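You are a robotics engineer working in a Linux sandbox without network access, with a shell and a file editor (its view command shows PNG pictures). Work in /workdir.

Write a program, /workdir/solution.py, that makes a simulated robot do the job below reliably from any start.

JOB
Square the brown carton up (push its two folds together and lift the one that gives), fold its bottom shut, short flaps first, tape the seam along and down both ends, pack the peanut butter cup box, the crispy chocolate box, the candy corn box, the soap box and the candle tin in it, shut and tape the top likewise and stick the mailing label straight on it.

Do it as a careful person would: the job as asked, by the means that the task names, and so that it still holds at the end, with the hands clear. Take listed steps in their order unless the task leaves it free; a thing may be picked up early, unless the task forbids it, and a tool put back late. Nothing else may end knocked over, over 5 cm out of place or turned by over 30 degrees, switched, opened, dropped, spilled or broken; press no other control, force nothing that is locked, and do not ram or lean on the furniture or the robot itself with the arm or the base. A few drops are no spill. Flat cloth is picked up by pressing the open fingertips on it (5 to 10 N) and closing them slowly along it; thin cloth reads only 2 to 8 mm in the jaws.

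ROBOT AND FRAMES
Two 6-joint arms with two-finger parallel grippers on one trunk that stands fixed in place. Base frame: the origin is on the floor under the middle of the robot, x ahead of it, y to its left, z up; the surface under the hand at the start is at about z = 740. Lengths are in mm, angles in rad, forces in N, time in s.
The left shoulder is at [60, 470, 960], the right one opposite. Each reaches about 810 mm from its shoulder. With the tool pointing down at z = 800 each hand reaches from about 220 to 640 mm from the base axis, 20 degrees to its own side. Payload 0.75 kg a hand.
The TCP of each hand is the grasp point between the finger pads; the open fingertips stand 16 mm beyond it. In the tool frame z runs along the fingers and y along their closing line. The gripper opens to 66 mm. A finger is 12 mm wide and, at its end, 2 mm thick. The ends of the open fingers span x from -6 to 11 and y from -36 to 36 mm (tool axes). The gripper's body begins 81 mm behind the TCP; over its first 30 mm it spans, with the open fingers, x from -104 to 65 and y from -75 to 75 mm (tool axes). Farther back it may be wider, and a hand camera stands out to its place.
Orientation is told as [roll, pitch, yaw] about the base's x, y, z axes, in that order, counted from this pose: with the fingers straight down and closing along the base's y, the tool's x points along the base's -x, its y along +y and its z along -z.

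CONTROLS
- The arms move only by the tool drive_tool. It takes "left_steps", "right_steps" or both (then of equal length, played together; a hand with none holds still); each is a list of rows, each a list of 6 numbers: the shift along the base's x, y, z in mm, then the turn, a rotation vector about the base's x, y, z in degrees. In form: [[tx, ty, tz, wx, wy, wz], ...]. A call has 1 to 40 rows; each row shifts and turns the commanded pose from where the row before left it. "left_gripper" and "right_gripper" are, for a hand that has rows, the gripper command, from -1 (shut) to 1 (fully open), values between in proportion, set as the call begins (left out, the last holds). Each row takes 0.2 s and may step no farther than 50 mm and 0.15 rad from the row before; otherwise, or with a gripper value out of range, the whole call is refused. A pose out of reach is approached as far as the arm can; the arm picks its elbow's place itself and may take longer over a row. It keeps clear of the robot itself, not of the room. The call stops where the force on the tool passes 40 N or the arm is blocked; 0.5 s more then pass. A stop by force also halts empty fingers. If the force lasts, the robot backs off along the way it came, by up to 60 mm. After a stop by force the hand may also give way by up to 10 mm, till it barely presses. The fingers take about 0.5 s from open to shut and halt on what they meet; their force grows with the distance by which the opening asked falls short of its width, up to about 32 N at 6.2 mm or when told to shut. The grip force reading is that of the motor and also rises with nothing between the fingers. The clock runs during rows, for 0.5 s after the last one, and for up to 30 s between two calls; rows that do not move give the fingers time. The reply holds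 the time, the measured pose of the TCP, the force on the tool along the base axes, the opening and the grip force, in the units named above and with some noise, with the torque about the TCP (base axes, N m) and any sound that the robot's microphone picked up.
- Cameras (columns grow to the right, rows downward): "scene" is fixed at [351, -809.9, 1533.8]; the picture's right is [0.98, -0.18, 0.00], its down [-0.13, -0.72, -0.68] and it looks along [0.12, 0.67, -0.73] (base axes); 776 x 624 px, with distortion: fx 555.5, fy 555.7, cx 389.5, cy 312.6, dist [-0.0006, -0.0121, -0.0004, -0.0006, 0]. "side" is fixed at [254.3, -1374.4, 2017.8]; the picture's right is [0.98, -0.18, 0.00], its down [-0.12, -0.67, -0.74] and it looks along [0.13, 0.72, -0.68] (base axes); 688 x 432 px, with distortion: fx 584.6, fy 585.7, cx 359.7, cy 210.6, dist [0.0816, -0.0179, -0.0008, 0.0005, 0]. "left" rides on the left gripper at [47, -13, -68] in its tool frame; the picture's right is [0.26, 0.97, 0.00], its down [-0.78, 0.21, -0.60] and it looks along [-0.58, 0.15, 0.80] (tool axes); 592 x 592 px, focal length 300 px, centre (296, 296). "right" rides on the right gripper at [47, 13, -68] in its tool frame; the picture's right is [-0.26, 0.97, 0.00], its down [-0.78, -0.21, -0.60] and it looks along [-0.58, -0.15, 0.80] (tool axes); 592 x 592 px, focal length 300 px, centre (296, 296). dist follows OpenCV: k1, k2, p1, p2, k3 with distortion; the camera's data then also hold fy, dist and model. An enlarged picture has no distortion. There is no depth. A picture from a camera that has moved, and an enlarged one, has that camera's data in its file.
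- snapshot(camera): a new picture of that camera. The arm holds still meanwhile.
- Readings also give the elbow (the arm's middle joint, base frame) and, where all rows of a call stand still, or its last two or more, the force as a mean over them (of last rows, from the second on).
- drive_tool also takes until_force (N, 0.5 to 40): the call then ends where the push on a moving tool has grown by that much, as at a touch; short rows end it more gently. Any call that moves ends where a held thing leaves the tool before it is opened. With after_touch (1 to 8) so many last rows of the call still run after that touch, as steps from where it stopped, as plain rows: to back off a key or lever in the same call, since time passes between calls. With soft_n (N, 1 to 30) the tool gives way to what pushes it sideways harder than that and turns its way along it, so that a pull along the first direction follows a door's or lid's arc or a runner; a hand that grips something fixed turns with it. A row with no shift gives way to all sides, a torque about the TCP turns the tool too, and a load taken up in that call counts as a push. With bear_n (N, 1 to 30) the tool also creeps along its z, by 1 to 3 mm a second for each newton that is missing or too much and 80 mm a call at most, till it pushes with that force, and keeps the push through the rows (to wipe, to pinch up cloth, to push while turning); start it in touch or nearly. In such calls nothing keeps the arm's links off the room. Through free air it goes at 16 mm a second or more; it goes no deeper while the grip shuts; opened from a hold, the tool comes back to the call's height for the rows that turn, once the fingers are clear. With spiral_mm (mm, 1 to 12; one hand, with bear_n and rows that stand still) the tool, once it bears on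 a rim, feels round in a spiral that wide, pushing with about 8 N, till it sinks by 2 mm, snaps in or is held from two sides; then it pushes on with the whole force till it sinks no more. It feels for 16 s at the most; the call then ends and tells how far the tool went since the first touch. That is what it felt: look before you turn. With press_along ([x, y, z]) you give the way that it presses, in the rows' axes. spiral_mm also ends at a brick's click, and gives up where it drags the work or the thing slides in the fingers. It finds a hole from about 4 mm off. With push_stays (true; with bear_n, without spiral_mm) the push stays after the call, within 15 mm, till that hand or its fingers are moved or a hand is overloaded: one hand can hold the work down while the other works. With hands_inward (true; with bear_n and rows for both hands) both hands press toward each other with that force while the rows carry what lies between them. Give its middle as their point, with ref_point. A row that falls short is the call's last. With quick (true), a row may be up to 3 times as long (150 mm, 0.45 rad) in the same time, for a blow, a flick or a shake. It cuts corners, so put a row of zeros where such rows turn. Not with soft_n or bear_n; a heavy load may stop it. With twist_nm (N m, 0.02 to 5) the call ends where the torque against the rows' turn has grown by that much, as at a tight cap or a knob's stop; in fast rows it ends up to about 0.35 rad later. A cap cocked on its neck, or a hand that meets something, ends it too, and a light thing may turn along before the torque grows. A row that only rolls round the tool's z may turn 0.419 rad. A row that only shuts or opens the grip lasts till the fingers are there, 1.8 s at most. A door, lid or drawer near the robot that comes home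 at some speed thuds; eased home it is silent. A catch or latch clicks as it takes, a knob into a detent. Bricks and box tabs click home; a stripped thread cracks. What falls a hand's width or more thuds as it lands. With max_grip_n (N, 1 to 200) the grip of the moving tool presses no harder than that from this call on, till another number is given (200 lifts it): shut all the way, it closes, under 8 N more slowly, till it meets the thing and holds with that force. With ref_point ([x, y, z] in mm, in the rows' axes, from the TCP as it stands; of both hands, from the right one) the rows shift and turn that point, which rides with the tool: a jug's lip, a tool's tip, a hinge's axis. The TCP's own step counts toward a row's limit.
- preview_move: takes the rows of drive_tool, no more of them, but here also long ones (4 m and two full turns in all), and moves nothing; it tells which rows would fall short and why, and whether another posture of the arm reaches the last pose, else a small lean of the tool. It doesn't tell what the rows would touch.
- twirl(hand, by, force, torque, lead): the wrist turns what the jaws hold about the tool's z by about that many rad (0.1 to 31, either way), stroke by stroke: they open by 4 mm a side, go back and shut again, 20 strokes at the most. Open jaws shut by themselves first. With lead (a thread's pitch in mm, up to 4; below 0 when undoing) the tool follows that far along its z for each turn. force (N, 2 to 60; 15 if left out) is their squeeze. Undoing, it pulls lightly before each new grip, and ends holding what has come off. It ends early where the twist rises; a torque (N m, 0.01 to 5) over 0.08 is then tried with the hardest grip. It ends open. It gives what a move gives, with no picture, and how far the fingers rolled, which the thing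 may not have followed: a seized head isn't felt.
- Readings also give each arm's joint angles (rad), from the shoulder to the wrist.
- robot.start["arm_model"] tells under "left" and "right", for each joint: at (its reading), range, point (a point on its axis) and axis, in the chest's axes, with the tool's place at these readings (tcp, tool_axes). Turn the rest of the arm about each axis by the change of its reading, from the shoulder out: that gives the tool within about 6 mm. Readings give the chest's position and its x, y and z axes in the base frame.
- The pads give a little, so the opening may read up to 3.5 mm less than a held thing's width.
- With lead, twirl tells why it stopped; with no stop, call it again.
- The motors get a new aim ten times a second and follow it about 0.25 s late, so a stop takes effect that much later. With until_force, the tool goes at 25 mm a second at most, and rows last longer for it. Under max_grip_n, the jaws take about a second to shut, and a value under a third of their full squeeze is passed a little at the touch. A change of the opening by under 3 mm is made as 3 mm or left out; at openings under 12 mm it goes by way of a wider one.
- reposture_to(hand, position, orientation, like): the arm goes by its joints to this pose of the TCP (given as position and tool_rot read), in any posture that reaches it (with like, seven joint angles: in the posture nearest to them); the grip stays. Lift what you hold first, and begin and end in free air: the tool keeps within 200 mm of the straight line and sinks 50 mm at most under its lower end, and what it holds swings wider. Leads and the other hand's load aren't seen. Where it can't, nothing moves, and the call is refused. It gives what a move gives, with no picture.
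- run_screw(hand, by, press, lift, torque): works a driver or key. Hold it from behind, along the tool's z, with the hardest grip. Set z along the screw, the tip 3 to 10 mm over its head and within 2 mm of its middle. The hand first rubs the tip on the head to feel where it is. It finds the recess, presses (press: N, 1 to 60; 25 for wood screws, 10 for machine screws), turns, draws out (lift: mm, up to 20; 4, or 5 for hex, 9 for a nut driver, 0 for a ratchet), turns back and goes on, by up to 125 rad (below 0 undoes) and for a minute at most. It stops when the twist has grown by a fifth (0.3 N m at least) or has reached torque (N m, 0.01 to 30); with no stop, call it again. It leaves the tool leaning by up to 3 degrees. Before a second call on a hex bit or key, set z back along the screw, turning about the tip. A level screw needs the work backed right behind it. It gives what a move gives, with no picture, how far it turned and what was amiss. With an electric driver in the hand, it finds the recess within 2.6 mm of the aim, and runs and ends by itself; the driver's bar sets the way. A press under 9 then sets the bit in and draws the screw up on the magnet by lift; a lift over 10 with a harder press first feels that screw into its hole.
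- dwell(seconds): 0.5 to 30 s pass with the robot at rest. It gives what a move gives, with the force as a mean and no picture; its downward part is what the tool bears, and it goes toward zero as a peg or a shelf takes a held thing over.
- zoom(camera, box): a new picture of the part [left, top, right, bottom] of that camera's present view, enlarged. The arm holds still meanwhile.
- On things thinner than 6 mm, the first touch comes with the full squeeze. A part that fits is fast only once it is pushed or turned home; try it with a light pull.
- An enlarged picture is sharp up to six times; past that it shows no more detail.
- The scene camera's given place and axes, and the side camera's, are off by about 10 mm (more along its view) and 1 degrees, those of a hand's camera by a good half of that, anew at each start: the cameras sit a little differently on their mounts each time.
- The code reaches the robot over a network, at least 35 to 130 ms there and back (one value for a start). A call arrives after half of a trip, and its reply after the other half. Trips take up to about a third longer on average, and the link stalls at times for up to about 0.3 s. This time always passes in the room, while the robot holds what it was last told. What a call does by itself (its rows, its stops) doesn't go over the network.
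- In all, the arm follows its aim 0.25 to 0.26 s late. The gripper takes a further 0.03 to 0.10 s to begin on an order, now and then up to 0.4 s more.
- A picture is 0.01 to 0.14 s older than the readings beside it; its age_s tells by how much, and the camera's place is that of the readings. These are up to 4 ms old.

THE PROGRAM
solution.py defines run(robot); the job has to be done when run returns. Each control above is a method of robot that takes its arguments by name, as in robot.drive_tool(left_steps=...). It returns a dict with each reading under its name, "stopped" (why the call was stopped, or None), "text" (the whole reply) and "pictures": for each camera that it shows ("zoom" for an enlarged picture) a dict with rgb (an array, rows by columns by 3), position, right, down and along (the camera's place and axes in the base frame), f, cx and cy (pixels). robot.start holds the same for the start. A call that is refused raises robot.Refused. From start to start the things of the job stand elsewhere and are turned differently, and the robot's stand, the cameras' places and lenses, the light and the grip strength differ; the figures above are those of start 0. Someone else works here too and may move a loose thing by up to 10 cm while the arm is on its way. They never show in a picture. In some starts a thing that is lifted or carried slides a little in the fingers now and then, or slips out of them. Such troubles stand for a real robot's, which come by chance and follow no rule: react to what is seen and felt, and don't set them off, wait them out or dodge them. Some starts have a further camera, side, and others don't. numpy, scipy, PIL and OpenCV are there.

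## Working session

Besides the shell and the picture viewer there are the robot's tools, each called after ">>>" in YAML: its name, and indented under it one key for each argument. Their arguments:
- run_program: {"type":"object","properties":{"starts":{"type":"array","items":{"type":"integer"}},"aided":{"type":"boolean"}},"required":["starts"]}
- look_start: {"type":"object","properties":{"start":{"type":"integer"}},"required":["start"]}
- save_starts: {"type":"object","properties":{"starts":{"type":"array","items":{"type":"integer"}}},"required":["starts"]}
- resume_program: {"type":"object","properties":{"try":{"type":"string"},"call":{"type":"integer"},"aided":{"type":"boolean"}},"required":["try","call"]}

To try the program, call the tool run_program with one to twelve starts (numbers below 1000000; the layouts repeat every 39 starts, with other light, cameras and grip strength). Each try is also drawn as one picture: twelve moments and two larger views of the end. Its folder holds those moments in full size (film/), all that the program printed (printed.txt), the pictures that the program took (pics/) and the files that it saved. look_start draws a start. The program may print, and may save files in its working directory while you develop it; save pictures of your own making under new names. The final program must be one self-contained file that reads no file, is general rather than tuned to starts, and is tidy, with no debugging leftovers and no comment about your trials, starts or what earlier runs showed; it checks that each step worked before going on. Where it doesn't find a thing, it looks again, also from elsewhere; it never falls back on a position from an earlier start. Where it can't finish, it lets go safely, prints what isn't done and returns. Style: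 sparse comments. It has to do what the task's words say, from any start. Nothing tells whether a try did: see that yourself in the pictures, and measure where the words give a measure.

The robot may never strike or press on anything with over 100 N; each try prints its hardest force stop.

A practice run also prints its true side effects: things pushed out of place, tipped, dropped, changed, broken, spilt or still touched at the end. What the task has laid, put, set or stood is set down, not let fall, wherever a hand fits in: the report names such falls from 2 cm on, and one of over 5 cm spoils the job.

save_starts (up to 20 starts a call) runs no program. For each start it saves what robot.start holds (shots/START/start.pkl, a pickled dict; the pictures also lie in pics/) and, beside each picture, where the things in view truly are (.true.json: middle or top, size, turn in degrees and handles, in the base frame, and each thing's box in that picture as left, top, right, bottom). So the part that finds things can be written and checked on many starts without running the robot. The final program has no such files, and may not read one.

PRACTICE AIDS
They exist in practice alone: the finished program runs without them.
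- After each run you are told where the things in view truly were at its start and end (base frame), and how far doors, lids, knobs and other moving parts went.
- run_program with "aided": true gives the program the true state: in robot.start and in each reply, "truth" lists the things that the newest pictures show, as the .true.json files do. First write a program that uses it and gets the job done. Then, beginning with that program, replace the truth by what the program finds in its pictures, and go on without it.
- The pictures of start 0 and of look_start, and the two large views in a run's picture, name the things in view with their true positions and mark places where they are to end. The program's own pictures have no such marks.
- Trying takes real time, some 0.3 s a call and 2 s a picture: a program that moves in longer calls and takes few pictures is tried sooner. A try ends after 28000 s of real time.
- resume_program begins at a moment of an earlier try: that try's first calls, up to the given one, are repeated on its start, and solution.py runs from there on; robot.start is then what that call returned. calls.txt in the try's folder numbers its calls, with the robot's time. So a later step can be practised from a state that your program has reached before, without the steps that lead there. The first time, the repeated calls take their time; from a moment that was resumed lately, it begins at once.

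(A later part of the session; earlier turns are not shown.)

>>> run_program:
  starts: [238,201,202,203,204,205,206,207,234,235,236,237]

```text
start 238: the program ran to its end; ended at 1123 s after 596 calls; force stops 2, the hardest at 47 N; side effects: none; picture: runs/125_start238/film.png
truly, at the start (base frame, mm): brown carton middle [389.0, 125.0, 742.0], turned -90.0 degrees; peanut butter cup box middle [398.0, 327.0, 760.0], turned 178.0 degrees; brown carton inside top [344.0, 125.0, 828.0], turned -90.0 degrees; crispy chocolate box middle [400.0, 420.0, 759.0], turned -180.0 degrees; candy corn box middle [533.0, 323.0, 761.0], turned 175.0 degrees; soap box middle [530.0, 416.0, 761.0], turned 178.0 degrees; candle tin middle [622.0, 375.0, 764.0], turned 88.0 degrees; mailing label middle [414.0, -419.0, 821.0], turned -90.0 degrees; brown carton back bottom flap middle [295.0, -45.0, 752.0], turned to 0.0 degrees (shut 90.0, open 0.0); brown carton right bottom flap middle [299.0, -80.0, 745.0], turned to -0.0 degrees (shut 90.0, open 0.0); brown carton back wall middle [389.0, -45.0, 752.0], turned to 178.0 degrees (shut 90.0, open 0.0); treat board middle [494.0, 369.0, 743.0], turned 88.0 degrees; brown carton front bottom flap middle [295.0, 125.0, 742.0], turned to 0.0 degrees (shut 90.0, open 0.0); brown carton right wall middle [389.0, -80.0, 745.0], turned to 2.0 degrees (shut 90.0, open 0.0); brown carton left bottom flap middle [299.0, 160.0, 749.0], turned to 0.0 degrees (shut 90.0, open 0.0); brown carton left wall middle [389.0, 160.0, 749.0], turned to 2.0 degrees (shut 90.0, open 0.0)
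truly, at the end (base frame, mm): brown carton middle [429.0, 55.0, 792.0], turned -31.0 degrees; peanut butter cup box middle [339.0, -35.0, 761.0], turned 149.0 degrees; brown carton inside top [384.0, -19.0, 748.0], turned -31.0 degrees; crispy chocolate box middle [372.0, 33.0, 760.0], turned 148.0 degrees; candy corn box middle [375.0, 33.0, 788.0], turned 148.0 degrees; soap box middle [309.0, -11.0, 790.0], turned 148.0 degrees; candle tin middle [368.0, -46.0, 793.0], turned 67.0 degrees; mailing label middle [369.0, -55.0, 845.0], turned 59.0 degrees; brown carton back top flap middle [367.0, -59.0, 843.0], turned to 90.2 degrees (shut 90.0, open 0.0); brown carton left top flap middle [320.0, 22.0, 839.0], turned to 89.9 degrees (shut 90.0, open 0.0); brown carton front top flap middle [407.0, 19.0, 843.0], turned to 90.2 degrees (shut 90.0, open 0.0); brown carton back wall middle [345.0, -96.0, 792.0], turned to 92.2 degrees (shut 90.0, open 0.0); brown carton right top flap middle [454.0, -62.0, 836.0], turned to 94.5 degrees (shut 90.0, open 0.0); brown carton left wall middle [283.0, 42.0, 792.0], turned to 87.8 degrees (shut 90.0, open 0.0); black tape gun middle [412.0, -281.0, 775.0], turned 0.0 degrees; brown carton right wall middle [491.0, -83.0, 792.0], turned to 87.8 degrees (shut 90.0, open 0.0)
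truly, parts that move: brown carton back bottom flap turns from 90 (shut) to 0 (open) degrees: 0 at the start, 0 to 90.5 on the way, 90 at the end; brown carton right bottom flap turns from 90 (shut) to 0 (open) degrees: -0 at the start, -0.3 to 156.5 on the way, 90.7 at the end; brown carton back wall turns from 90 (shut) to 0 (open) degrees: 178 at the start, 45 to 178 on the way, 92.2 at the end; brown carton front bottom flap turns from 90 (shut) to 0 (open) degrees: 0 at the start, 0 to 90.5 on the way, 90 at the end; brown carton right wall turns from 90 (shut) to 0 (open) degrees: 2 at the start, 2 to 135 on the way, 87.8 at the end; brown carton left bottom flap turns from 90 (shut) to 0 (open) degrees: 0 at the start, -1.2 to 154.4 on the way, 89.7 at the end; brown carton left wall turns from 90 (shut) to 0 (open) degrees: 2 at the start, 2 to 135 on the way, 87.8 at the end; brown carton left top flap turns from 90 (shut) to 0 (open) degrees: 0 at the start, -0.8 to 101.8 on the way, 89.9 at the end
Trying to square the carton up: stopped in row 5 (left hand): the force on the tool passed its limit at 47 N (the readings are from after the stop); the commanded pose is now the measured one
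Trying to square the carton up: stopped in row 3 (left hand): the force on the tool passed its limit at 42 N (the readings are from after the stop); the commanded pose is now the measured one
The label is 0.3 degrees off straight.

start 201: the program ran to its end; ended at 1123 s after 570 calls; force stops 0; side effects: none; picture: runs/125_start201/film.png
truly, at the start (base frame, mm): brown carton middle [483.0, 37.0, 742.0], turned -93.0 degrees; peanut butter cup box middle [678.0, 377.0, 760.0], turned -36.0 degrees; brown carton inside top [439.0, 40.0, 829.0], turned -93.0 degrees; crispy chocolate box middle [624.0, 302.0, 759.0], turned -34.0 degrees; candy corn box middle [568.0, 456.0, 761.0], turned -39.0 degrees; soap box middle [518.0, 377.0, 761.0], turned -36.0 degrees; candle tin middle [465.0, 463.0, 764.0], turned -126.0 degrees; mailing label middle [503.0, -470.0, 821.0], turned -98.0 degrees; brown carton front bottom flap middle [389.0, 42.0, 742.0], turned to -0.0 degrees (shut 90.0, open 0.0); brown carton back bottom flap middle [380.0, -127.0, 752.0], turned to 0.0 degrees (shut 90.0, open 0.0); brown carton left bottom flap middle [395.0, 77.0, 749.0], turned to 0.0 degrees (shut 90.0, open 0.0); brown carton right bottom flap middle [381.0, -162.0, 745.0], turned to 0.2 degrees (shut 90.0, open 0.0); brown carton back wall middle [473.0, -133.0, 752.0], turned to 178.0 degrees (shut 90.0, open 0.0); brown carton left wall middle [485.0, 72.0, 749.0], turned to 2.0 degrees (shut 90.0, open 0.0); brown carton right wall middle [471.0, -168.0, 745.0], turned to 2.0 degrees (shut 90.0, open 0.0); brown carton left top flap middle [575.0, 67.0, 749.0], turned to 0.0 degrees (shut 90.0, open 0.0)
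truly, at the end (base frame, mm): brown carton middle [492.0, 10.0, 792.0], turned -36.0 degrees; peanut butter cup box middle [400.0, -77.0, 761.0], turned -33.0 degrees; brown carton inside top [442.0, -61.0, 748.0], turned -36.0 degrees; crispy chocolate box middle [432.0, -6.0, 760.0], turned -34.0 degrees; candy corn box middle [429.0, -7.0, 788.0], turned -34.0 degrees; soap box middle [375.0, -58.0, 791.0], turned -35.0 degrees; candle tin middle [433.0, -93.0, 791.0], turned -160.0 degrees; mailing label middle [422.0, -97.0, 845.0], turned 54.0 degrees; brown carton left top flap middle [381.0, -16.0, 839.0], turned to 89.9 degrees (shut 90.0, open 0.0); brown carton back top flap middle [421.0, -100.0, 843.0], turned to 90.1 degrees (shut 90.0, open 0.0); brown carton front top flap middle [467.0, -25.0, 843.0], turned to 90.2 degrees (shut 90.0, open 0.0); brown carton back wall middle [396.0, -135.0, 792.0], turned to 92.3 degrees (shut 90.0, open 0.0); brown carton left wall middle [345.0, 8.0, 792.0], turned to 87.7 degrees (shut 90.0, open 0.0); brown carton right top flap middle [507.0, -110.0, 836.0], turned to 94.6 degrees (shut 90.0, open 0.0); brown carton right wall middle [543.0, -134.0, 792.0], turned to 87.7 degrees (shut 90.0, open 0.0); brown carton left bottom flap middle [381.0, -16.0, 745.0], turned to 89.7 degrees (shut 90.0, open 0.0)
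truly, parts that move: brown carton front bottom flap turns from 90 (shut) to 0 (open) degrees: -0 at the start, -0 to 90.4 on the way, 90 at the end; brown carton back bottom flap turns from 90 (shut) to 0 (open) degrees: 0 at the start, -0.1 to 90.4 on the way, 90 at the end; brown carton left bottom flap turns from 90 (shut) to 0 (open) degrees: 0 at the start, -0.1 to 155.4 on the way, 89.7 at the end; brown carton right bottom flap turns from 90 (shut) to 0 (open) degrees: 0.2 at the start, 0.2 to 156.1 on the way, 90.9 at the end; brown carton back wall turns from 90 (shut) to 0 (open) degrees: 178 at the start, 45 to 178 on the way, 92.3 at the end; brown carton left wall turns from 90 (shut) to 0 (open) degrees: 2 at the start, 2 to 135 on the way, 87.7 at the end; brown carton right wall turns from 90 (shut) to 0 (open) degrees: 2 at the start, 2 to 135 on the way, 87.7 at the end; brown carton left top flap turns from 90 (shut) to 0 (open) degrees: 0 at the start, -0.1 to 103.5 on the way, 89.9 at the end
Trying to pack the candle tin: stopped in row 5 (left hand): the held thing left the tool; the commanded pose is now the measured one
The label is 0.1 degrees off straight.

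start 202: the program ran to its end; ended at 1081 s after 525 calls; force stops 0; side effects: none; picture: runs/125_start202/film.png
truly, at the start (base frame, mm): brown carton middle [409.0, 48.0, 742.0], turned -81.0 degrees; peanut butter cup box middle [497.0, 298.0, 760.0], turned -79.0 degrees; brown carton inside top [365.0, 41.0, 828.0], turned -81.0 degrees; crispy chocolate box middle [406.0, 281.0, 759.0], turned -77.0 degrees; candy corn box middle [472.0, 431.0, 761.0], turned -82.0 degrees; soap box middle [381.0, 408.0, 761.0], turned -79.0 degrees; candle tin middle [401.0, 507.0, 764.0], turned -169.0 degrees; mailing label middle [451.0, -493.0, 821.0], turned -86.0 degrees; brown carton front bottom flap middle [316.0, 34.0, 742.0], turned to 0.0 degrees (shut 90.0, open 0.0); brown carton left bottom flap middle [315.0, 69.0, 749.0], turned to 0.0 degrees (shut 90.0, open 0.0); brown carton left wall middle [404.0, 83.0, 749.0], turned to 2.0 degrees (shut 90.0, open 0.0); brown carton back bottom flap middle [343.0, -134.0, 752.0], turned to 0.0 degrees (shut 90.0, open 0.0); brown carton back wall middle [435.0, -120.0, 752.0], turned to 178.0 degrees (shut 90.0, open 0.0); treat board middle [435.0, 383.0, 743.0], turned -169.0 degrees; brown carton front top flap middle [502.0, 63.0, 742.0], turned to 0.0 degrees (shut 90.0, open 0.0); brown carton left top flap middle [493.0, 97.0, 749.0], turned to 0.0 degrees (shut 90.0, open 0.0)
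truly, at the end (base frame, mm): brown carton middle [438.0, 54.0, 792.0], turned -31.0 degrees; peanut butter cup box middle [350.0, -44.0, 761.0], turned -28.0 degrees; brown carton inside top [393.0, -20.0, 748.0], turned -31.0 degrees; crispy chocolate box middle [378.0, 30.0, 760.0], turned -31.0 degrees; candy corn box middle [377.0, 32.0, 788.0], turned -31.0 degrees; soap box middle [324.0, -16.0, 792.0], turned -34.0 degrees; candle tin middle [384.0, -54.0, 791.0], turned 152.0 degrees; mailing label middle [382.0, -59.0, 845.0], turned 58.0 degrees; brown carton back top flap middle [375.0, -60.0, 843.0], turned to 90.2 degrees (shut 90.0, open 0.0); brown carton left top flap middle [329.0, 21.0, 839.0], turned to 89.9 degrees (shut 90.0, open 0.0); brown carton front top flap middle [415.0, 17.0, 843.0], turned to 90.2 degrees (shut 90.0, open 0.0); brown carton back wall middle [353.0, -97.0, 792.0], turned to 92.2 degrees (shut 90.0, open 0.0); brown carton right top flap middle [462.0, -64.0, 836.0], turned to 93.8 degrees (shut 90.0, open 0.0); brown carton left wall middle [291.0, 42.0, 792.0], turned to 87.8 degrees (shut 90.0, open 0.0); brown carton right wall middle [499.0, -85.0, 792.0], turned to 87.8 degrees (shut 90.0, open 0.0); brown carton left bottom flap middle [329.0, 21.0, 745.0], turned to 89.7 degrees (shut 90.0, open 0.0)
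truly, parts that move: brown carton front bottom flap turns from 90 (shut) to 0 (open) degrees: 0 at the start, 0 to 90.5 on the way, 90 at the end; brown carton left bottom flap turns from 90 (shut) to 0 (open) degrees: 0 at the start, -0.4 to 156.9 on the way, 89.7 at the end; brown carton left wall turns from 90 (shut) to 0 (open) degrees: 2 at the start, 2 to 135 on the way, 87.8 at the end; brown carton back bottom flap turns from 90 (shut) to 0 (open) degrees: 0 at the start, 0 to 90.5 on the way, 90 at the end; brown carton back wall turns from 90 (shut) to 0 (open) degrees: 178 at the start, 45 to 178 on the way, 92.2 at the end; brown carton front top flap turns from 90 (shut) to 0 (open) degrees: 0 at the start, 0 to 90.3 on the way, 90.2 at the end; brown carton left top flap turns from 90 (shut) to 0 (open) degrees: 0 at the start, -0.4 to 102.1 on the way, 89.9 at the end; brown carton back top flap turns from 90 (shut) to 0 (open) degrees: 0 at the start, -0.3 to 90.3 on the way, 90.2 at the end
The label is 0.3 degrees off straight.

start 203: the program ran to its end; ended at 1022 s after 511 calls; force stops 0; side effects: none; picture: runs/125_start203/film.png
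truly, at the start (base frame, mm): brown carton middle [362.0, 100.0, 742.0], turned -101.0 degrees; peanut butter cup box middle [638.0, 424.0, 760.0], turned -38.0 degrees; brown carton inside top [318.0, 108.0, 829.0], turned -101.0 degrees; crispy chocolate box middle [581.0, 350.0, 759.0], turned -36.0 degrees; candy corn box middle [531.0, 506.0, 761.0], turned -41.0 degrees; soap box middle [478.0, 429.0, 761.0], turned -38.0 degrees; candle tin middle [427.0, 516.0, 764.0], turned -128.0 degrees; mailing label middle [418.0, -412.0, 821.0], turned -95.0 degrees; brown carton back bottom flap middle [238.0, -49.0, 752.0], turned to 0.0 degrees (shut 90.0, open 0.0); brown carton front bottom flap middle [270.0, 117.0, 742.0], turned to 0.1 degrees (shut 90.0, open 0.0); brown carton back wall middle [330.0, -67.0, 752.0], turned to 178.0 degrees (shut 90.0, open 0.0); brown carton left bottom flap middle [280.0, 151.0, 749.0], turned to 0.0 degrees (shut 90.0, open 0.0); brown carton left wall middle [369.0, 134.0, 749.0], turned to 2.0 degrees (shut 90.0, open 0.0); brown carton back top flap middle [422.0, -85.0, 752.0], turned to 0.0 degrees (shut 90.0, open 0.0); brown carton front top flap middle [454.0, 82.0, 742.0], turned to 0.0 degrees (shut 90.0, open 0.0); brown carton left top flap middle [457.0, 117.0, 749.0], turned to 0.0 degrees (shut 90.0, open 0.0)
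truly, at the end (base frame, mm): brown carton middle [422.0, 71.0, 792.0], turned -28.0 degrees; peanut butter cup box middle [340.0, -23.0, 761.0], turned -27.0 degrees; brown carton inside top [381.0, -6.0, 748.0], turned -28.0 degrees; crispy chocolate box middle [369.0, 46.0, 760.0], turned -29.0 degrees; candy corn box middle [364.0, 47.0, 788.0], turned -29.0 degrees; soap box middle [313.0, -6.0, 792.0], turned -28.0 degrees; candle tin middle [374.0, -39.0, 791.0], turned -162.0 degrees; mailing label middle [367.0, -45.0, 845.0], turned 62.0 degrees; brown carton back top flap middle [366.0, -47.0, 843.0], turned to 90.2 degrees (shut 90.0, open 0.0); brown carton left top flap middle [315.0, 31.0, 839.0], turned to 89.9 degrees (shut 90.0, open 0.0); brown carton front top flap middle [402.0, 33.0, 843.0], turned to 90.2 degrees (shut 90.0, open 0.0); brown carton back wall middle [345.0, -85.0, 792.0], turned to 92.2 degrees (shut 90.0, open 0.0); brown carton right top flap middle [452.0, -46.0, 836.0], turned to 94.0 degrees (shut 90.0, open 0.0); brown carton left wall middle [276.0, 50.0, 792.0], turned to 87.8 degrees (shut 90.0, open 0.0); black tape gun middle [427.0, -270.0, 775.0], turned -6.0 degrees; brown carton right wall middle [491.0, -65.0, 792.0], turned to 87.8 degrees (shut 90.0, open 0.0)
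truly, parts that move: brown carton back bottom flap turns from 90 (shut) to 0 (open) degrees: 0 at the start, 0 to 90.4 on the way, 90 at the end; brown carton front bottom flap turns from 90 (shut) to 0 (open) degrees: 0.1 at the start, 0.1 to 90.4 on the way, 90 at the end; brown carton back wall turns from 90 (shut) to 0 (open) degrees: 178 at the start, 45 to 178 on the way, 92.2 at the end; brown carton left bottom flap turns from 90 (shut) to 0 (open) degrees: 0 at the start, -0.2 to 154.8 on the way, 89.7 at the end; brown carton left wall turns from 90 (shut) to 0 (open) degrees: 2 at the start, 2 to 135 on the way, 87.8 at the end; brown carton back top flap turns from 90 (shut) to 0 (open) degrees: 0 at the start, -1.5 to 90.3 on the way, 90.2 at the end; brown carton front top flap turns from 90 (shut) to 0 (open) degrees: 0 at the start, -0.1 to 90.3 on the way, 90.2 at the end; brown carton left top flap turns from 90 (shut) to 0 (open) degrees: 0 at the start, 0 to 103.1 on the way, 89.9 at the end
The label is 0.3 degrees off straight.

start 204: the program ran to its end; ended at 1212 s after 593 calls; force stops 0; side effects: none; picture: runs/125_start204/film.png
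truly, at the start (base frame, mm): brown carton middle [440.0, 94.0, 742.0], turned -110.0 degrees; peanut butter cup box middle [446.0, 312.0, 760.0], turned -161.0 degrees; brown carton inside top [398.0, 109.0, 828.0], turned -110.0 degrees; crispy chocolate box middle [415.0, 400.0, 759.0], turned -159.0 degrees; candy corn box middle [573.0, 356.0, 761.0], turned -164.0 degrees; soap box middle [538.0, 443.0, 761.0], turned -161.0 degrees; candle tin middle [639.0, 437.0, 764.0], turned 109.0 degrees; mailing label middle [502.0, -467.0, 821.0], turned -73.0 degrees; brown carton back bottom flap middle [295.0, -34.0, 752.0], turned to 0.0 degrees (shut 90.0, open 0.0); brown carton back wall middle [383.0, -66.0, 752.0], turned to 178.0 degrees (shut 90.0, open 0.0); treat board middle [521.0, 386.0, 743.0], turned 109.0 degrees; brown carton back top flap middle [472.0, -97.0, 752.0], turned to 0.0 degrees (shut 90.0, open 0.0); brown carton front bottom flap middle [352.0, 126.0, 742.0], turned to 0.0 degrees (shut 90.0, open 0.0); brown carton left bottom flap middle [367.0, 157.0, 749.0], turned to 0.0 degrees (shut 90.0, open 0.0); brown carton left wall middle [452.0, 127.0, 749.0], turned to 2.0 degrees (shut 90.0, open 0.0); brown carton front top flap middle [529.0, 63.0, 742.0], turned to 0.0 degrees (shut 90.0, open 0.0)
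truly, at the end (base frame, mm): brown carton middle [438.0, 50.0, 792.0], turned -31.0 degrees; peanut butter cup box middle [347.0, -39.0, 761.0], turned 149.0 degrees; brown carton inside top [393.0, -24.0, 748.0], turned -31.0 degrees; crispy chocolate box middle [381.0, 29.0, 760.0], turned 150.0 degrees; candy corn box middle [378.0, 26.0, 788.0], turned 150.0 degrees; soap box middle [319.0, -22.0, 790.0], turned 148.0 degrees; candle tin middle [377.0, -55.0, 793.0], turned 80.0 degrees; mailing label middle [377.0, -61.0, 845.0], turned 58.0 degrees; brown carton left top flap middle [329.0, 17.0, 839.0], turned to 89.9 degrees (shut 90.0, open 0.0); brown carton back top flap middle [376.0, -64.0, 843.0], turned to 90.2 degrees (shut 90.0, open 0.0); brown carton front top flap middle [416.0, 14.0, 843.0], turned to 90.2 degrees (shut 90.0, open 0.0); brown carton back wall middle [354.0, -101.0, 792.0], turned to 92.2 degrees (shut 90.0, open 0.0); brown carton right top flap middle [462.0, -68.0, 835.0], turned to 95.2 degrees (shut 90.0, open 0.0); brown carton left wall middle [291.0, 38.0, 792.0], turned to 87.8 degrees (shut 90.0, open 0.0); brown carton right wall middle [500.0, -89.0, 792.0], turned to 87.8 degrees (shut 90.0, open 0.0); brown carton left bottom flap middle [329.0, 17.0, 745.0], turned to 89.7 degrees (shut 90.0, open 0.0)
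truly, parts that move: brown carton back bottom flap turns from 90 (shut) to 0 (open) degrees: 0 at the start, 0 to 90.5 on the way, 90 at the end; brown carton back wall turns from 90 (shut) to 0 (open) degrees: 178 at the start, 45 to 178 on the way, 92.2 at the end; brown carton back top flap turns from 90 (shut) to 0 (open) degrees: 0 at the start, -1.3 to 90.3 on the way, 90.2 at the end; brown carton front bottom flap turns from 90 (shut) to 0 (open) degrees: 0 at the start, 0 to 90.5 on the way, 90 at the end; brown carton left bottom flap turns from 90 (shut) to 0 (open) degrees: 0 at the start, -0.7 to 154.5 on the way, 89.7 at the end; brown carton left wall turns from 90 (shut) to 0 (open) degrees: 2 at the start, 2 to 135 on the way, 87.8 at the end; brown carton front top flap turns from 90 (shut) to 0 (open) degrees: 0 at the start, -0.2 to 90.3 on the way, 90.2 at the end; brown carton right top flap turns from 90 (shut) to 0 (open) degrees: -0 at the start, -0.9 to 156.6 on the way, 95.2 at the end
Trying to tape the bottom: no tape comes off the roll
The label is 0.7 degrees off straight.

start 205: the program ran to its end; ended at 1051 s after 518 calls; force stops 0; side effects: none; picture: runs/125_start205/film.png
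truly, at the start (base frame, mm): brown carton middle [401.0, 53.0, 742.0], turned -95.0 degrees; peanut butter cup box middle [482.0, 500.0, 760.0], turned 61.0 degrees; brown carton inside top [357.0, 57.0, 828.0], turned -95.0 degrees; crispy chocolate box middle [564.0, 455.0, 759.0], turned 63.0 degrees; candy corn box middle [417.0, 382.0, 761.0], turned 58.0 degrees; soap box middle [501.0, 341.0, 761.0], turned 61.0 degrees; candle tin middle [423.0, 278.0, 764.0], turned -29.0 degrees; mailing label middle [477.0, -487.0, 821.0], turned -88.0 degrees; brown carton back wall middle [385.0, -116.0, 752.0], turned to 178.0 degrees (shut 90.0, open 0.0); brown carton back bottom flap middle [292.0, -108.0, 752.0], turned to 0.0 degrees (shut 90.0, open 0.0); brown carton front bottom flap middle [308.0, 62.0, 742.0], turned to 0.0 degrees (shut 90.0, open 0.0); brown carton left wall middle [404.0, 88.0, 749.0], turned to 2.0 degrees (shut 90.0, open 0.0); brown carton right bottom flap middle [292.0, -143.0, 745.0], turned to -0.0 degrees (shut 90.0, open 0.0); brown carton left bottom flap middle [315.0, 96.0, 749.0], turned to 0.0 degrees (shut 90.0, open 0.0); brown carton back top flap middle [479.0, -125.0, 752.0], turned to 0.0 degrees (shut 90.0, open 0.0); brown carton front top flap middle [494.0, 44.0, 742.0], turned to 0.0 degrees (shut 90.0, open 0.0)
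truly, at the end (base frame, mm): brown carton middle [436.0, 63.0, 792.0], turned -31.0 degrees; peanut butter cup box middle [344.0, -23.0, 761.0], turned 150.0 degrees; brown carton inside top [392.0, -12.0, 748.0], turned -31.0 degrees; crispy chocolate box middle [378.0, 39.0, 760.0], turned 149.0 degrees; candy corn box middle [376.0, 43.0, 788.0], turned 149.0 degrees; soap box middle [315.0, -6.0, 790.0], turned 147.0 degrees; candle tin middle [377.0, -41.0, 793.0], turned -57.0 degrees; mailing label middle [382.0, -51.0, 845.0], turned 59.0 degrees; brown carton left top flap middle [327.0, 28.0, 839.0], turned to 89.9 degrees (shut 90.0, open 0.0); brown carton back top flap middle [375.0, -52.0, 843.0], turned to 90.2 degrees (shut 90.0, open 0.0); brown carton front top flap middle [414.0, 26.0, 843.0], turned to 90.2 degrees (shut 90.0, open 0.0); brown carton right top flap middle [461.0, -55.0, 838.0], turned to 90.9 degrees (shut 90.0, open 0.0); brown carton back wall middle [352.0, -89.0, 792.0], turned to 92.2 degrees (shut 90.0, open 0.0); brown carton left wall middle [290.0, 49.0, 792.0], turned to 87.8 degrees (shut 90.0, open 0.0); brown carton right wall middle [499.0, -76.0, 792.0], turned to 87.8 degrees (shut 90.0, open 0.0); brown carton left bottom flap middle [327.0, 28.0, 745.0], turned to 89.7 degrees (shut 90.0, open 0.0)
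truly, parts that move: brown carton back wall turns from 90 (shut) to 0 (open) degrees: 178 at the start, 45 to 178 on the way, 92.2 at the end; brown carton back bottom flap turns from 90 (shut) to 0 (open) degrees: 0 at the start, 0 to 90.5 on the way, 90 at the end; brown carton front bottom flap turns from 90 (shut) to 0 (open) degrees: 0 at the start, 0 to 90.4 on the way, 90 at the end; brown carton left wall turns from 90 (shut) to 0 (open) degrees: 2 at the start, 2 to 135 on the way, 87.8 at the end; brown carton right bottom flap turns from 90 (shut) to 0 (open) degrees: -0 at the start, -0 to 156.5 on the way, 90.7 at the end; brown carton left bottom flap turns from 90 (shut) to 0 (open) degrees: 0 at the start, -0.9 to 155.1 on the way, 89.7 at the end; brown carton back top flap turns from 90 (shut) to 0 (open) degrees: 0 at the start, -1 to 90.3 on the way, 90.2 at the end; brown carton front top flap turns from 90 (shut) to 0 (open) degrees: 0 at the start, 0 to 90.3 on the way, 90.2 at the end
The label is 0.3 degrees off straight.

start 206: the program ran to its end; ended at 1050 s after 513 calls; force stops 0; side effects: none; picture: runs/125_start206/film.png
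truly, at the start (base frame, mm): brown carton middle [485.0, 77.0, 742.0], turned -88.0 degrees; peanut butter cup box middle [612.0, 385.0, 760.0], turned -25.0 degrees; brown carton inside top [440.0, 75.0, 828.0], turned -88.0 degrees; crispy chocolate box middle [573.0, 300.0, 759.0], turned -23.0 degrees; candy corn box middle [489.0, 441.0, 761.0], turned -28.0 degrees; soap box middle [455.0, 355.0, 761.0], turned -25.0 degrees; candle tin middle [386.0, 429.0, 764.0], turned -115.0 degrees; mailing label middle [449.0, -497.0, 821.0], turned -93.0 degrees; brown carton back bottom flap middle [398.0, -96.0, 752.0], turned to 0.0 degrees (shut 90.0, open 0.0); brown carton front bottom flap middle [391.0, 73.0, 742.0], turned to 0.0 degrees (shut 90.0, open 0.0); brown carton right bottom flap middle [403.0, -131.0, 745.0], turned to -0.0 degrees (shut 90.0, open 0.0); brown carton left bottom flap middle [394.0, 109.0, 749.0], turned to 0.0 degrees (shut 90.0, open 0.0); brown carton back wall middle [492.0, -93.0, 752.0], turned to 178.0 degrees (shut 90.0, open 0.0); brown carton right wall middle [493.0, -128.0, 745.0], turned to 2.0 degrees (shut 90.0, open 0.0); brown carton left wall middle [484.0, 112.0, 749.0], turned to 2.0 degrees (shut 90.0, open 0.0); brown carton back top flap middle [586.0, -89.0, 752.0], turned to 0.0 degrees (shut 90.0, open 0.0)
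truly, at the end (base frame, mm): brown carton middle [439.0, 51.0, 792.0], turned -31.0 degrees; peanut butter cup box middle [351.0, -42.0, 761.0], turned -29.0 degrees; brown carton inside top [394.0, -23.0, 748.0], turned -31.0 degrees; crispy chocolate box middle [380.0, 31.0, 760.0], turned -31.0 degrees; candy corn box middle [379.0, 31.0, 788.0], turned -31.0 degrees; soap box middle [327.0, -21.0, 792.0], turned -31.0 degrees; candle tin middle [387.0, -56.0, 790.0], turned -138.0 degrees; mailing label middle [382.0, -63.0, 845.0], turned 58.0 degrees; brown carton back top flap middle [377.0, -64.0, 843.0], turned to 90.1 degrees (shut 90.0, open 0.0); brown carton left top flap middle [330.0, 17.0, 839.0], turned to 89.9 degrees (shut 90.0, open 0.0); brown carton front top flap middle [417.0, 14.0, 843.0], turned to 90.2 degrees (shut 90.0, open 0.0); brown carton back wall middle [355.0, -101.0, 792.0], turned to 92.2 degrees (shut 90.0, open 0.0); brown carton right top flap middle [464.0, -67.0, 836.0], turned to 94.8 degrees (shut 90.0, open 0.0); brown carton left wall middle [292.0, 37.0, 792.0], turned to 87.8 degrees (shut 90.0, open 0.0); brown carton right wall middle [502.0, -88.0, 792.0], turned to 87.8 degrees (shut 90.0, open 0.0); brown carton left bottom flap middle [330.0, 17.0, 745.0], turned to 89.7 degrees (shut 90.0, open 0.0)
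truly, parts that move: brown carton back bottom flap turns from 90 (shut) to 0 (open) degrees: 0 at the start, 0 to 90.5 on the way, 90 at the end; brown carton front bottom flap turns from 90 (shut) to 0 (open) degrees: 0 at the start, 0 to 90.5 on the way, 90 at the end; brown carton right bottom flap turns from 90 (shut) to 0 (open) degrees: -0 at the start, -0.2 to 155.3 on the way, 90.1 at the end; brown carton left bottom flap turns from 90 (shut) to 0 (open) degrees: 0 at the start, -0.5 to 156.7 on the way, 89.7 at the end; brown carton back wall turns from 90 (shut) to 0 (open) degrees: 178 at the start, 45 to 178 on the way, 92.2 at the end; brown carton right wall turns from 90 (shut) to 0 (open) degrees: 2 at the start, 2 to 135 on the way, 87.8 at the end; brown carton left wall turns from 90 (shut) to 0 (open) degrees: 2 at the start, 2 to 135 on the way, 87.8 at the end; brown carton back top flap turns from 90 (shut) to 0 (open) degrees: 0 at the start, 0 to 90.3 on the way, 90.1 at the end
The label is 0.7 degrees off straight.

start 207: the program ran to its end; ended at 1090 s after 523 calls; force stops 0; side effects: none; picture: runs/125_start207/film.png
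truly, at the start (base frame, mm): brown carton middle [377.0, 118.0, 742.0], turned -82.0 degrees; peanut butter cup box middle [635.0, 433.0, 760.0], turned -34.0 degrees; brown carton inside top [332.0, 112.0, 829.0], turned -82.0 degrees; crispy chocolate box middle [584.0, 356.0, 759.0], turned -32.0 degrees; candy corn box middle [523.0, 508.0, 761.0], turned -37.0 degrees; soap box middle [475.0, 427.0, 761.0], turned -34.0 degrees; candle tin middle [419.0, 510.0, 764.0], turned -124.0 degrees; mailing label middle [399.0, -413.0, 821.0], turned -102.0 degrees; brown carton back bottom flap middle [307.0, -64.0, 752.0], turned to -0.0 degrees (shut 90.0, open 0.0); brown carton front bottom flap middle [284.0, 105.0, 742.0], turned to 0.0 degrees (shut 90.0, open 0.0); brown carton left bottom flap middle [283.0, 140.0, 749.0], turned to 0.0 degrees (shut 90.0, open 0.0); brown carton back wall middle [400.0, -50.0, 752.0], turned to 178.0 degrees (shut 90.0, open 0.0); brown carton left wall middle [372.0, 153.0, 749.0], turned to 2.0 degrees (shut 90.0, open 0.0); brown carton back top flap middle [493.0, -37.0, 752.0], turned to 0.0 degrees (shut 90.0, open 0.0); brown carton front top flap middle [469.0, 131.0, 742.0], turned to 0.0 degrees (shut 90.0, open 0.0); brown carton left top flap middle [461.0, 165.0, 749.0], turned to 0.0 degrees (shut 90.0, open 0.0)
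truly, at the end (base frame, mm): brown carton middle [420.0, 68.0, 792.0], turned -30.0 degrees; peanut butter cup box middle [337.0, -23.0, 761.0], turned -28.0 degrees; candy corn box middle [358.0, 47.0, 788.0], turned -28.0 degrees; soap box middle [308.0, -5.0, 792.0], turned -29.0 degrees; candle tin middle [369.0, -39.0, 791.0], turned -158.0 degrees; mailing label middle [361.0, -44.0, 845.0], turned 61.0 degrees; brown carton back top flap middle [361.0, -48.0, 843.0], turned to 90.2 degrees (shut 90.0, open 0.0); brown carton left top flap middle [312.0, 31.0, 839.0], turned to 89.9 degrees (shut 90.0, open 0.0); brown carton front top flap middle [399.0, 31.0, 843.0], turned to 90.2 degrees (shut 90.0, open 0.0); brown carton back wall middle [340.0, -86.0, 792.0], turned to 92.2 degrees (shut 90.0, open 0.0); brown carton right top flap middle [448.0, -49.0, 838.0], turned to 91.7 degrees (shut 90.0, open 0.0); brown carton left wall middle [274.0, 51.0, 792.0], turned to 87.8 degrees (shut 90.0, open 0.0); black tape gun middle [424.0, -274.0, 775.0], turned -12.0 degrees; brown carton right wall middle [486.0, -69.0, 792.0], turned to 87.8 degrees (shut 90.0, open 0.0); brown carton left bottom flap middle [312.0, 31.0, 745.0], turned to 89.7 degrees (shut 90.0, open 0.0); brown carton back bottom flap middle [361.0, -48.0, 742.0], turned to 90.0 degrees (shut 90.0, open 0.0)
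truly, parts that move: brown carton back bottom flap turns from 90 (shut) to 0 (open) degrees: -0 at the start, -0.2 to 90.5 on the way, 90 at the end; brown carton front bottom flap turns from 90 (shut) to 0 (open) degrees: 0 at the start, 0 to 90.5 on the way, 90 at the end; brown carton left bottom flap turns from 90 (shut) to 0 (open) degrees: 0 at the start, -0.3 to 156.1 on the way, 89.7 at the end; brown carton back wall turns from 90 (shut) to 0 (open) degrees: 178 at the start, 45 to 178 on the way, 92.2 at the end; brown carton left wall turns from 90 (shut) to 0 (open) degrees: 2 at the start, 2 to 135 on the way, 87.8 at the end; brown carton back top flap turns from 90 (shut) to 0 (open) degrees: 0 at the start, -0.8 to 90.3 on the way, 90.2 at the end; brown carton front top flap turns from 90 (shut) to 0 (open) degrees: 0 at the start, 0 to 90.3 on the way, 90.2 at the end; brown carton left top flap turns from 90 (shut) to 0 (open) degrees: 0 at the start, -0.1 to 102.3 on the way, 89.9 at the end
The label is 0.7 degrees off straight.

start 234: the program ran to its end; ended at 1043 s after 526 calls; force stops 0; side effects: none; picture: runs/125_start234/film.png
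truly, at the start (base frame, mm): brown carton middle [468.0, 21.0, 742.0], turned -106.0 degrees; peanut butter cup box middle [618.0, 353.0, 760.0], turned -10.0 degrees; brown carton inside top [425.0, 34.0, 828.0], turned -106.0 degrees; crispy chocolate box middle [603.0, 262.0, 759.0], turned -8.0 degrees; candy corn box middle [485.0, 376.0, 761.0], turned -13.0 degrees; soap box middle [474.0, 284.0, 761.0], turned -10.0 degrees; candle tin middle [389.0, 337.0, 764.0], turned -100.0 degrees; mailing label middle [465.0, -544.0, 821.0], turned -96.0 degrees; brown carton back bottom flap middle [330.0, -115.0, 752.0], turned to 0.0 degrees (shut 90.0, open 0.0); brown carton front bottom flap middle [378.0, 48.0, 742.0], turned to 0.0 degrees (shut 90.0, open 0.0); brown carton back wall middle [420.0, -142.0, 752.0], turned to 178.0 degrees (shut 90.0, open 0.0); brown carton right bottom flap middle [324.0, -150.0, 745.0], turned to -0.0 degrees (shut 90.0, open 0.0); brown carton left bottom flap middle [391.0, 80.0, 749.0], turned to 0.0 degrees (shut 90.0, open 0.0); brown carton right wall middle [410.0, -176.0, 745.0], turned to 2.0 degrees (shut 90.0, open 0.0); brown carton left wall middle [477.0, 55.0, 749.0], turned to 2.0 degrees (shut 90.0, open 0.0); brown carton back top flap middle [510.0, -168.0, 752.0], turned to 0.0 degrees (shut 90.0, open 0.0)
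truly, at the end (base frame, mm): brown carton middle [436.0, 56.0, 792.0], turned -30.0 degrees; peanut butter cup box middle [352.0, -35.0, 761.0], turned -28.0 degrees; brown carton inside top [392.0, -19.0, 748.0], turned -30.0 degrees; crispy chocolate box middle [383.0, 29.0, 760.0], turned -31.0 degrees; candy corn box middle [377.0, 34.0, 788.0], turned -29.0 degrees; soap box middle [323.0, -19.0, 792.0], turned -32.0 degrees; candle tin middle [384.0, -48.0, 791.0], turned -108.0 degrees; mailing label middle [380.0, -59.0, 845.0], turned 60.0 degrees; brown carton back top flap middle [376.0, -60.0, 843.0], turned to 90.2 degrees (shut 90.0, open 0.0); brown carton left top flap middle [328.0, 21.0, 839.0], turned to 89.9 degrees (shut 90.0, open 0.0); brown carton front top flap middle [414.0, 19.0, 843.0], turned to 90.2 degrees (shut 90.0, open 0.0); brown carton back wall middle [354.0, -97.0, 792.0], turned to 92.2 degrees (shut 90.0, open 0.0); brown carton right top flap middle [462.0, -61.0, 837.0], turned to 92.8 degrees (shut 90.0, open 0.0); brown carton left wall middle [290.0, 41.0, 792.0], turned to 87.8 degrees (shut 90.0, open 0.0); brown carton right wall middle [500.0, -82.0, 792.0], turned to 87.8 degrees (shut 90.0, open 0.0); brown carton left bottom flap middle [328.0, 21.0, 745.0], turned to 89.7 degrees (shut 90.0, open 0.0)
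truly, parts that move: brown carton back bottom flap turns from 90 (shut) to 0 (open) degrees: 0 at the start, 0 to 90.5 on the way, 90 at the end; brown carton front bottom flap turns from 90 (shut) to 0 (open) degrees: 0 at the start, 0 to 90.5 on the way, 90 at the end; brown carton back wall turns from 90 (shut) to 0 (open) degrees: 178 at the start, 45 to 178 on the way, 92.2 at the end; brown carton right bottom flap turns from 90 (shut) to 0 (open) degrees: -0 at the start, -0.3 to 155.2 on the way, 90.4 at the end; brown carton left bottom flap turns from 90 (shut) to 0 (open) degrees: 0 at the start, -0.3 to 154.4 on the way, 89.7 at the end; brown carton right wall turns from 90 (shut) to 0 (open) degrees: 2 at the start, 2 to 135 on the way, 87.8 at the end; brown carton left wall turns from 90 (shut) to 0 (open) degrees: 2 at the start, 2 to 135 on the way, 87.8 at the end; brown carton back top flap turns from 90 (shut) to 0 (open) degrees: 0 at the start, 0 to 90.3 on the way, 90.2 at the end
The label is 0.3 degrees off straight.

start 235: the program ran to its end; ended at 1038 s after 518 calls; force stops 0; side effects: none; picture: runs/125_start235/film.png
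truly, at the start (base frame, mm): brown carton middle [394.0, 102.0, 742.0], turned -74.0 degrees; peanut butter cup box middle [414.0, 394.0, 760.0], turned -176.0 degrees; brown carton inside top [351.0, 89.0, 828.0], turned -74.0 degrees; crispy chocolate box middle [407.0, 487.0, 759.0], turned -174.0 degrees; candy corn box middle [548.0, 404.0, 761.0], turned -179.0 degrees; soap box middle [536.0, 497.0, 761.0], turned -176.0 degrees; candle tin middle [632.0, 466.0, 764.0], turned 94.0 degrees; mailing label middle [441.0, -427.0, 821.0], turned -91.0 degrees; brown carton front bottom flap middle [304.0, 75.0, 742.0], turned to 0.0 degrees (shut 90.0, open 0.0); brown carton left bottom flap middle [298.0, 110.0, 749.0], turned to 0.0 degrees (shut 90.0, open 0.0); brown carton back bottom flap middle [352.0, -87.0, 752.0], turned to 0.0 degrees (shut 90.0, open 0.0); brown carton left wall middle [384.0, 136.0, 749.0], turned to 2.0 degrees (shut 90.0, open 0.0); brown carton right bottom flap middle [366.0, -120.0, 745.0], turned to -0.0 degrees (shut 90.0, open 0.0); brown carton back wall middle [442.0, -61.0, 752.0], turned to 178.0 degrees (shut 90.0, open 0.0); brown carton right wall middle [452.0, -95.0, 745.0], turned to 2.0 degrees (shut 90.0, open 0.0); brown carton left top flap middle [470.0, 161.0, 749.0], turned to 0.0 degrees (shut 90.0, open 0.0)
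truly, at the end (base frame, mm): brown carton middle [436.0, 57.0, 792.0], turned -31.0 degrees; peanut butter cup box middle [352.0, -39.0, 761.0], turned 152.0 degrees; brown carton inside top [392.0, -18.0, 748.0], turned -31.0 degrees; crispy chocolate box middle [379.0, 34.0, 760.0], turned 151.0 degrees; candy corn box middle [379.0, 36.0, 788.0], turned 151.0 degrees; soap box middle [324.0, -14.0, 792.0], turned 150.0 degrees; candle tin middle [385.0, -48.0, 791.0], turned 64.0 degrees; mailing label middle [376.0, -55.0, 845.0], turned 59.0 degrees; brown carton back top flap middle [375.0, -58.0, 843.0], turned to 90.2 degrees (shut 90.0, open 0.0); brown carton left top flap middle [328.0, 22.0, 839.0], turned to 89.9 degrees (shut 90.0, open 0.0); brown carton front top flap middle [414.0, 20.0, 843.0], turned to 90.2 degrees (shut 90.0, open 0.0); brown carton back wall middle [353.0, -96.0, 792.0], turned to 92.2 degrees (shut 90.0, open 0.0); brown carton right top flap middle [462.0, -61.0, 836.0], turned to 94.1 degrees (shut 90.0, open 0.0); brown carton left wall middle [290.0, 43.0, 792.0], turned to 87.8 degrees (shut 90.0, open 0.0); black tape gun middle [440.0, -290.0, 775.0], turned -2.0 degrees; brown carton right wall middle [499.0, -81.0, 792.0], turned to 87.8 degrees (shut 90.0, open 0.0)
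truly, parts that move: brown carton front bottom flap turns from 90 (shut) to 0 (open) degrees: 0 at the start, 0 to 90.4 on the way, 90 at the end; brown carton left bottom flap turns from 90 (shut) to 0 (open) degrees: 0 at the start, -0.6 to 154.4 on the way, 89.7 at the end; brown carton back bottom flap turns from 90 (shut) to 0 (open) degrees: 0 at the start, 0 to 90.5 on the way, 90 at the end; brown carton left wall turns from 90 (shut) to 0 (open) degrees: 2 at the start, 2 to 135 on the way, 87.8 at the end; brown carton right bottom flap turns from 90 (shut) to 0 (open) degrees: -0 at the start, -0 to 155.3 on the way, 90.1 at the end; brown carton back wall turns from 90 (shut) to 0 (open) degrees: 178 at the start, 45 to 178 on the way, 92.2 at the end; brown carton right wall turns from 90 (shut) to 0 (open) degrees: 2 at the start, 2 to 135 on the way, 87.8 at the end; brown carton left top flap turns from 90 (shut) to 0 (open) degrees: 0 at the start, -1 to 102 on the way, 89.9 at the end
The label is 0.0 degrees off straight.

start 236: the program ran to its end; ended at 1607 s after 820 calls; force stops 0; side effects: none; picture: runs/125_start236/film.png
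truly, at the start (base frame, mm): brown carton middle [442.0, 1.0, 742.0], turned -102.0 degrees; peanut butter cup box middle [337.0, 436.0, 760.0], turned 96.0 degrees; brown carton inside top [399.0, 10.0, 828.0], turned -102.0 degrees; crispy chocolate box middle [430.0, 445.0, 759.0], turned 98.0 degrees; candy corn box middle [350.0, 302.0, 761.0], turned 93.0 degrees; soap box middle [442.0, 316.0, 761.0], turned 96.0 degrees; candle tin middle [413.0, 219.0, 764.0], turned 6.0 degrees; mailing label middle [490.0, -537.0, 821.0], turned -79.0 degrees; brown carton back bottom flap middle [314.0, -145.0, 752.0], turned to 0.0 degrees (shut 90.0, open 0.0); brown carton front bottom flap middle [351.0, 21.0, 742.0], turned to 0.0 degrees (shut 90.0, open 0.0); brown carton back wall middle [406.0, -165.0, 752.0], turned to 178.0 degrees (shut 90.0, open 0.0); brown carton left bottom flap middle [362.0, 54.0, 749.0], turned to 0.0 degrees (shut 90.0, open 0.0); brown carton right bottom flap middle [311.0, -181.0, 745.0], turned to -0.0 degrees (shut 90.0, open 0.0); brown carton left wall middle [450.0, 35.0, 749.0], turned to 2.0 degrees (shut 90.0, open 0.0); brown carton right wall middle [399.0, -200.0, 745.0], turned to 2.0 degrees (shut 90.0, open 0.0); brown carton back top flap middle [498.0, -185.0, 752.0], turned to 0.0 degrees (shut 90.0, open 0.0)
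truly, at the end (base frame, mm): brown carton middle [446.0, 50.0, 792.0], turned -35.0 degrees; peanut butter cup box middle [358.0, -41.0, 761.0], turned 147.0 degrees; brown carton inside top [397.0, -22.0, 748.0], turned -35.0 degrees; crispy chocolate box middle [378.0, 39.0, 760.0], turned 145.0 degrees; candy corn box middle [386.0, 37.0, 788.0], turned 147.0 degrees; soap box middle [317.0, -6.0, 790.0], turned 146.0 degrees; candle tin middle [372.0, -40.0, 793.0], turned -42.0 degrees; mailing label middle [380.0, -51.0, 845.0], turned 54.0 degrees; brown carton back top flap middle [377.0, -61.0, 843.0], turned to 90.0 degrees (shut 90.0, open 0.0); brown carton front top flap middle [421.0, 14.0, 843.0], turned to 89.9 degrees (shut 90.0, open 0.0); brown carton left top flap middle [335.0, 22.0, 839.0], turned to 89.8 degrees (shut 90.0, open 0.0); brown carton right top flap middle [464.0, -70.0, 835.0], turned to 95.0 degrees (shut 90.0, open 0.0); brown carton back wall middle [353.0, -97.0, 792.0], turned to 92.2 degrees (shut 90.0, open 0.0); brown carton right wall middle [500.0, -93.0, 792.0], turned to 87.8 degrees (shut 90.0, open 0.0); brown carton left wall middle [299.0, 45.0, 792.0], turned to 87.8 degrees (shut 90.0, open 0.0); brown carton right bottom flap middle [463.0, -70.0, 746.0], turned to 90.9 degrees (shut 90.0, open 0.0)
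truly, parts that move: brown carton back bottom flap turns from 90 (shut) to 0 (open) degrees: 0 at the start, 0 to 90.6 on the way, 90 at the end; brown carton front bottom flap turns from 90 (shut) to 0 (open) degrees: 0 at the start, 0 to 90.6 on the way, 90 at the end; brown carton back wall turns from 90 (shut) to 0 (open) degrees: 178 at the start, 45 to 178 on the way, 92.2 at the end; brown carton left bottom flap turns from 90 (shut) to 0 (open) degrees: 0 at the start, -0.8 to 157.2 on the way, 89.7 at the end; brown carton right bottom flap turns from 90 (shut) to 0 (open) degrees: -0 at the start, -1 to 156.7 on the way, 90.9 at the end; brown carton left wall turns from 90 (shut) to 0 (open) degrees: 2 at the start, 2 to 135 on the way, 87.8 at the end; brown carton right wall turns from 90 (shut) to 0 (open) degrees: 2 at the start, 2 to 135 on the way, 87.8 at the end; brown carton back top flap turns from 90 (shut) to 0 (open) degrees: 0 at the start, -0.5 to 90.3 on the way, 90 at the end
Trying to square the carton up: the fold does not give
Trying to square the carton up: a finger has slipped over its fold
Trying to square the carton up: the fold does not give
Trying to square the carton up: a finger has slipped over its fold
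Trying to press the label down: the carton is not to be seen
Trying to press the label down: the carton is not to be seen

start 237: the program ran to its end; ended at 1085 s after 539 calls; force stops 0; side effects: none; picture: runs/125_start237/film.png
truly, at the start (base frame, mm): brown carton middle [460.0, 84.0, 742.0], turned -97.0 degrees; peanut butter cup box middle [536.0, 355.0, 760.0], turned -151.0 degrees; brown carton inside top [416.0, 89.0, 829.0], turned -97.0 degrees; crispy chocolate box middle [491.0, 436.0, 759.0], turned -149.0 degrees; candy corn box middle [654.0, 421.0, 761.0], turned -154.0 degrees; soap box middle [604.0, 500.0, 761.0], turned -151.0 degrees; candle tin middle [704.0, 512.0, 764.0], turned 119.0 degrees; mailing label middle [482.0, -419.0, 821.0], turned -88.0 degrees; brown carton back bottom flap middle [347.0, -74.0, 752.0], turned to 0.0 degrees (shut 90.0, open 0.0); brown carton right bottom flap middle [347.0, -109.0, 745.0], turned to -0.0 degrees (shut 90.0, open 0.0); brown carton back wall middle [440.0, -85.0, 752.0], turned to 178.0 degrees (shut 90.0, open 0.0); brown carton right wall middle [436.0, -120.0, 745.0], turned to 2.0 degrees (shut 90.0, open 0.0); brown carton front bottom flap middle [367.0, 95.0, 742.0], turned to 0.0 degrees (shut 90.0, open 0.0); brown carton left bottom flap middle [375.0, 129.0, 749.0], turned to 0.0 degrees (shut 90.0, open 0.0); brown carton left wall middle [464.0, 119.0, 749.0], turned to 2.0 degrees (shut 90.0, open 0.0); brown carton back top flap middle [534.0, -96.0, 752.0], turned to 0.0 degrees (shut 90.0, open 0.0)
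truly, at the end (base frame, mm): brown carton middle [438.0, 50.0, 792.0], turned -32.0 degrees; peanut butter cup box middle [343.0, -33.0, 761.0], turned 149.0 degrees; brown carton inside top [392.0, -24.0, 748.0], turned -32.0 degrees; crispy chocolate box middle [381.0, 25.0, 760.0], turned -33.0 degrees; candy corn box middle [376.0, 30.0, 788.0], turned 150.0 degrees; soap box middle [318.0, -19.0, 790.0], turned 145.0 degrees; candle tin middle [375.0, -50.0, 793.0], turned 33.0 degrees; mailing label middle [378.0, -60.0, 845.0], turned 58.0 degrees; brown carton left top flap middle [329.0, 17.0, 839.0], turned to 89.9 degrees (shut 90.0, open 0.0); brown carton back top flap middle [374.0, -64.0, 843.0], turned to 90.2 degrees (shut 90.0, open 0.0); brown carton front top flap middle [415.0, 13.0, 843.0], turned to 90.2 degrees (shut 90.0, open 0.0); brown carton back wall middle [352.0, -101.0, 792.0], turned to 92.2 degrees (shut 90.0, open 0.0); brown carton right top flap middle [461.0, -69.0, 835.0], turned to 95.2 degrees (shut 90.0, open 0.0); brown carton left wall middle [291.0, 39.0, 792.0], turned to 87.8 degrees (shut 90.0, open 0.0); brown carton right wall middle [498.0, -90.0, 792.0], turned to 87.8 degrees (shut 90.0, open 0.0); brown carton left bottom flap middle [329.0, 17.0, 745.0], turned to 89.7 degrees (shut 90.0, open 0.0)
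truly, parts that move: brown carton back bottom flap turns from 90 (shut) to 0 (open) degrees: 0 at the start, 0 to 90.6 on the way, 90 at the end; brown carton right bottom flap turns from 90 (shut) to 0 (open) degrees: -0 at the start, -0.8 to 156.8 on the way, 91.3 at the end; brown carton back wall turns from 90 (shut) to 0 (open) degrees: 178 at the start, 45 to 178 on the way, 92.2 at the end; brown carton right wall turns from 90 (shut) to 0 (open) degrees: 2 at the start, 2 to 135 on the way, 87.8 at the end; brown carton front bottom flap turns from 90 (shut) to 0 (open) degrees: 0 at the start, 0 to 90.6 on the way, 90 at the end; brown carton left bottom flap turns from 90 (shut) to 0 (open) degrees: 0 at the start, -1.2 to 156.6 on the way, 89.7 at the end; brown carton left wall turns from 90 (shut) to 0 (open) degrees: 2 at the start, 2 to 135 on the way, 87.8 at the end; brown carton back top flap turns from 90 (shut) to 0 (open) degrees: 0 at the start, 0 to 90.3 on the way, 90.2 at the end
The label is 0.3 degrees off straight.
```

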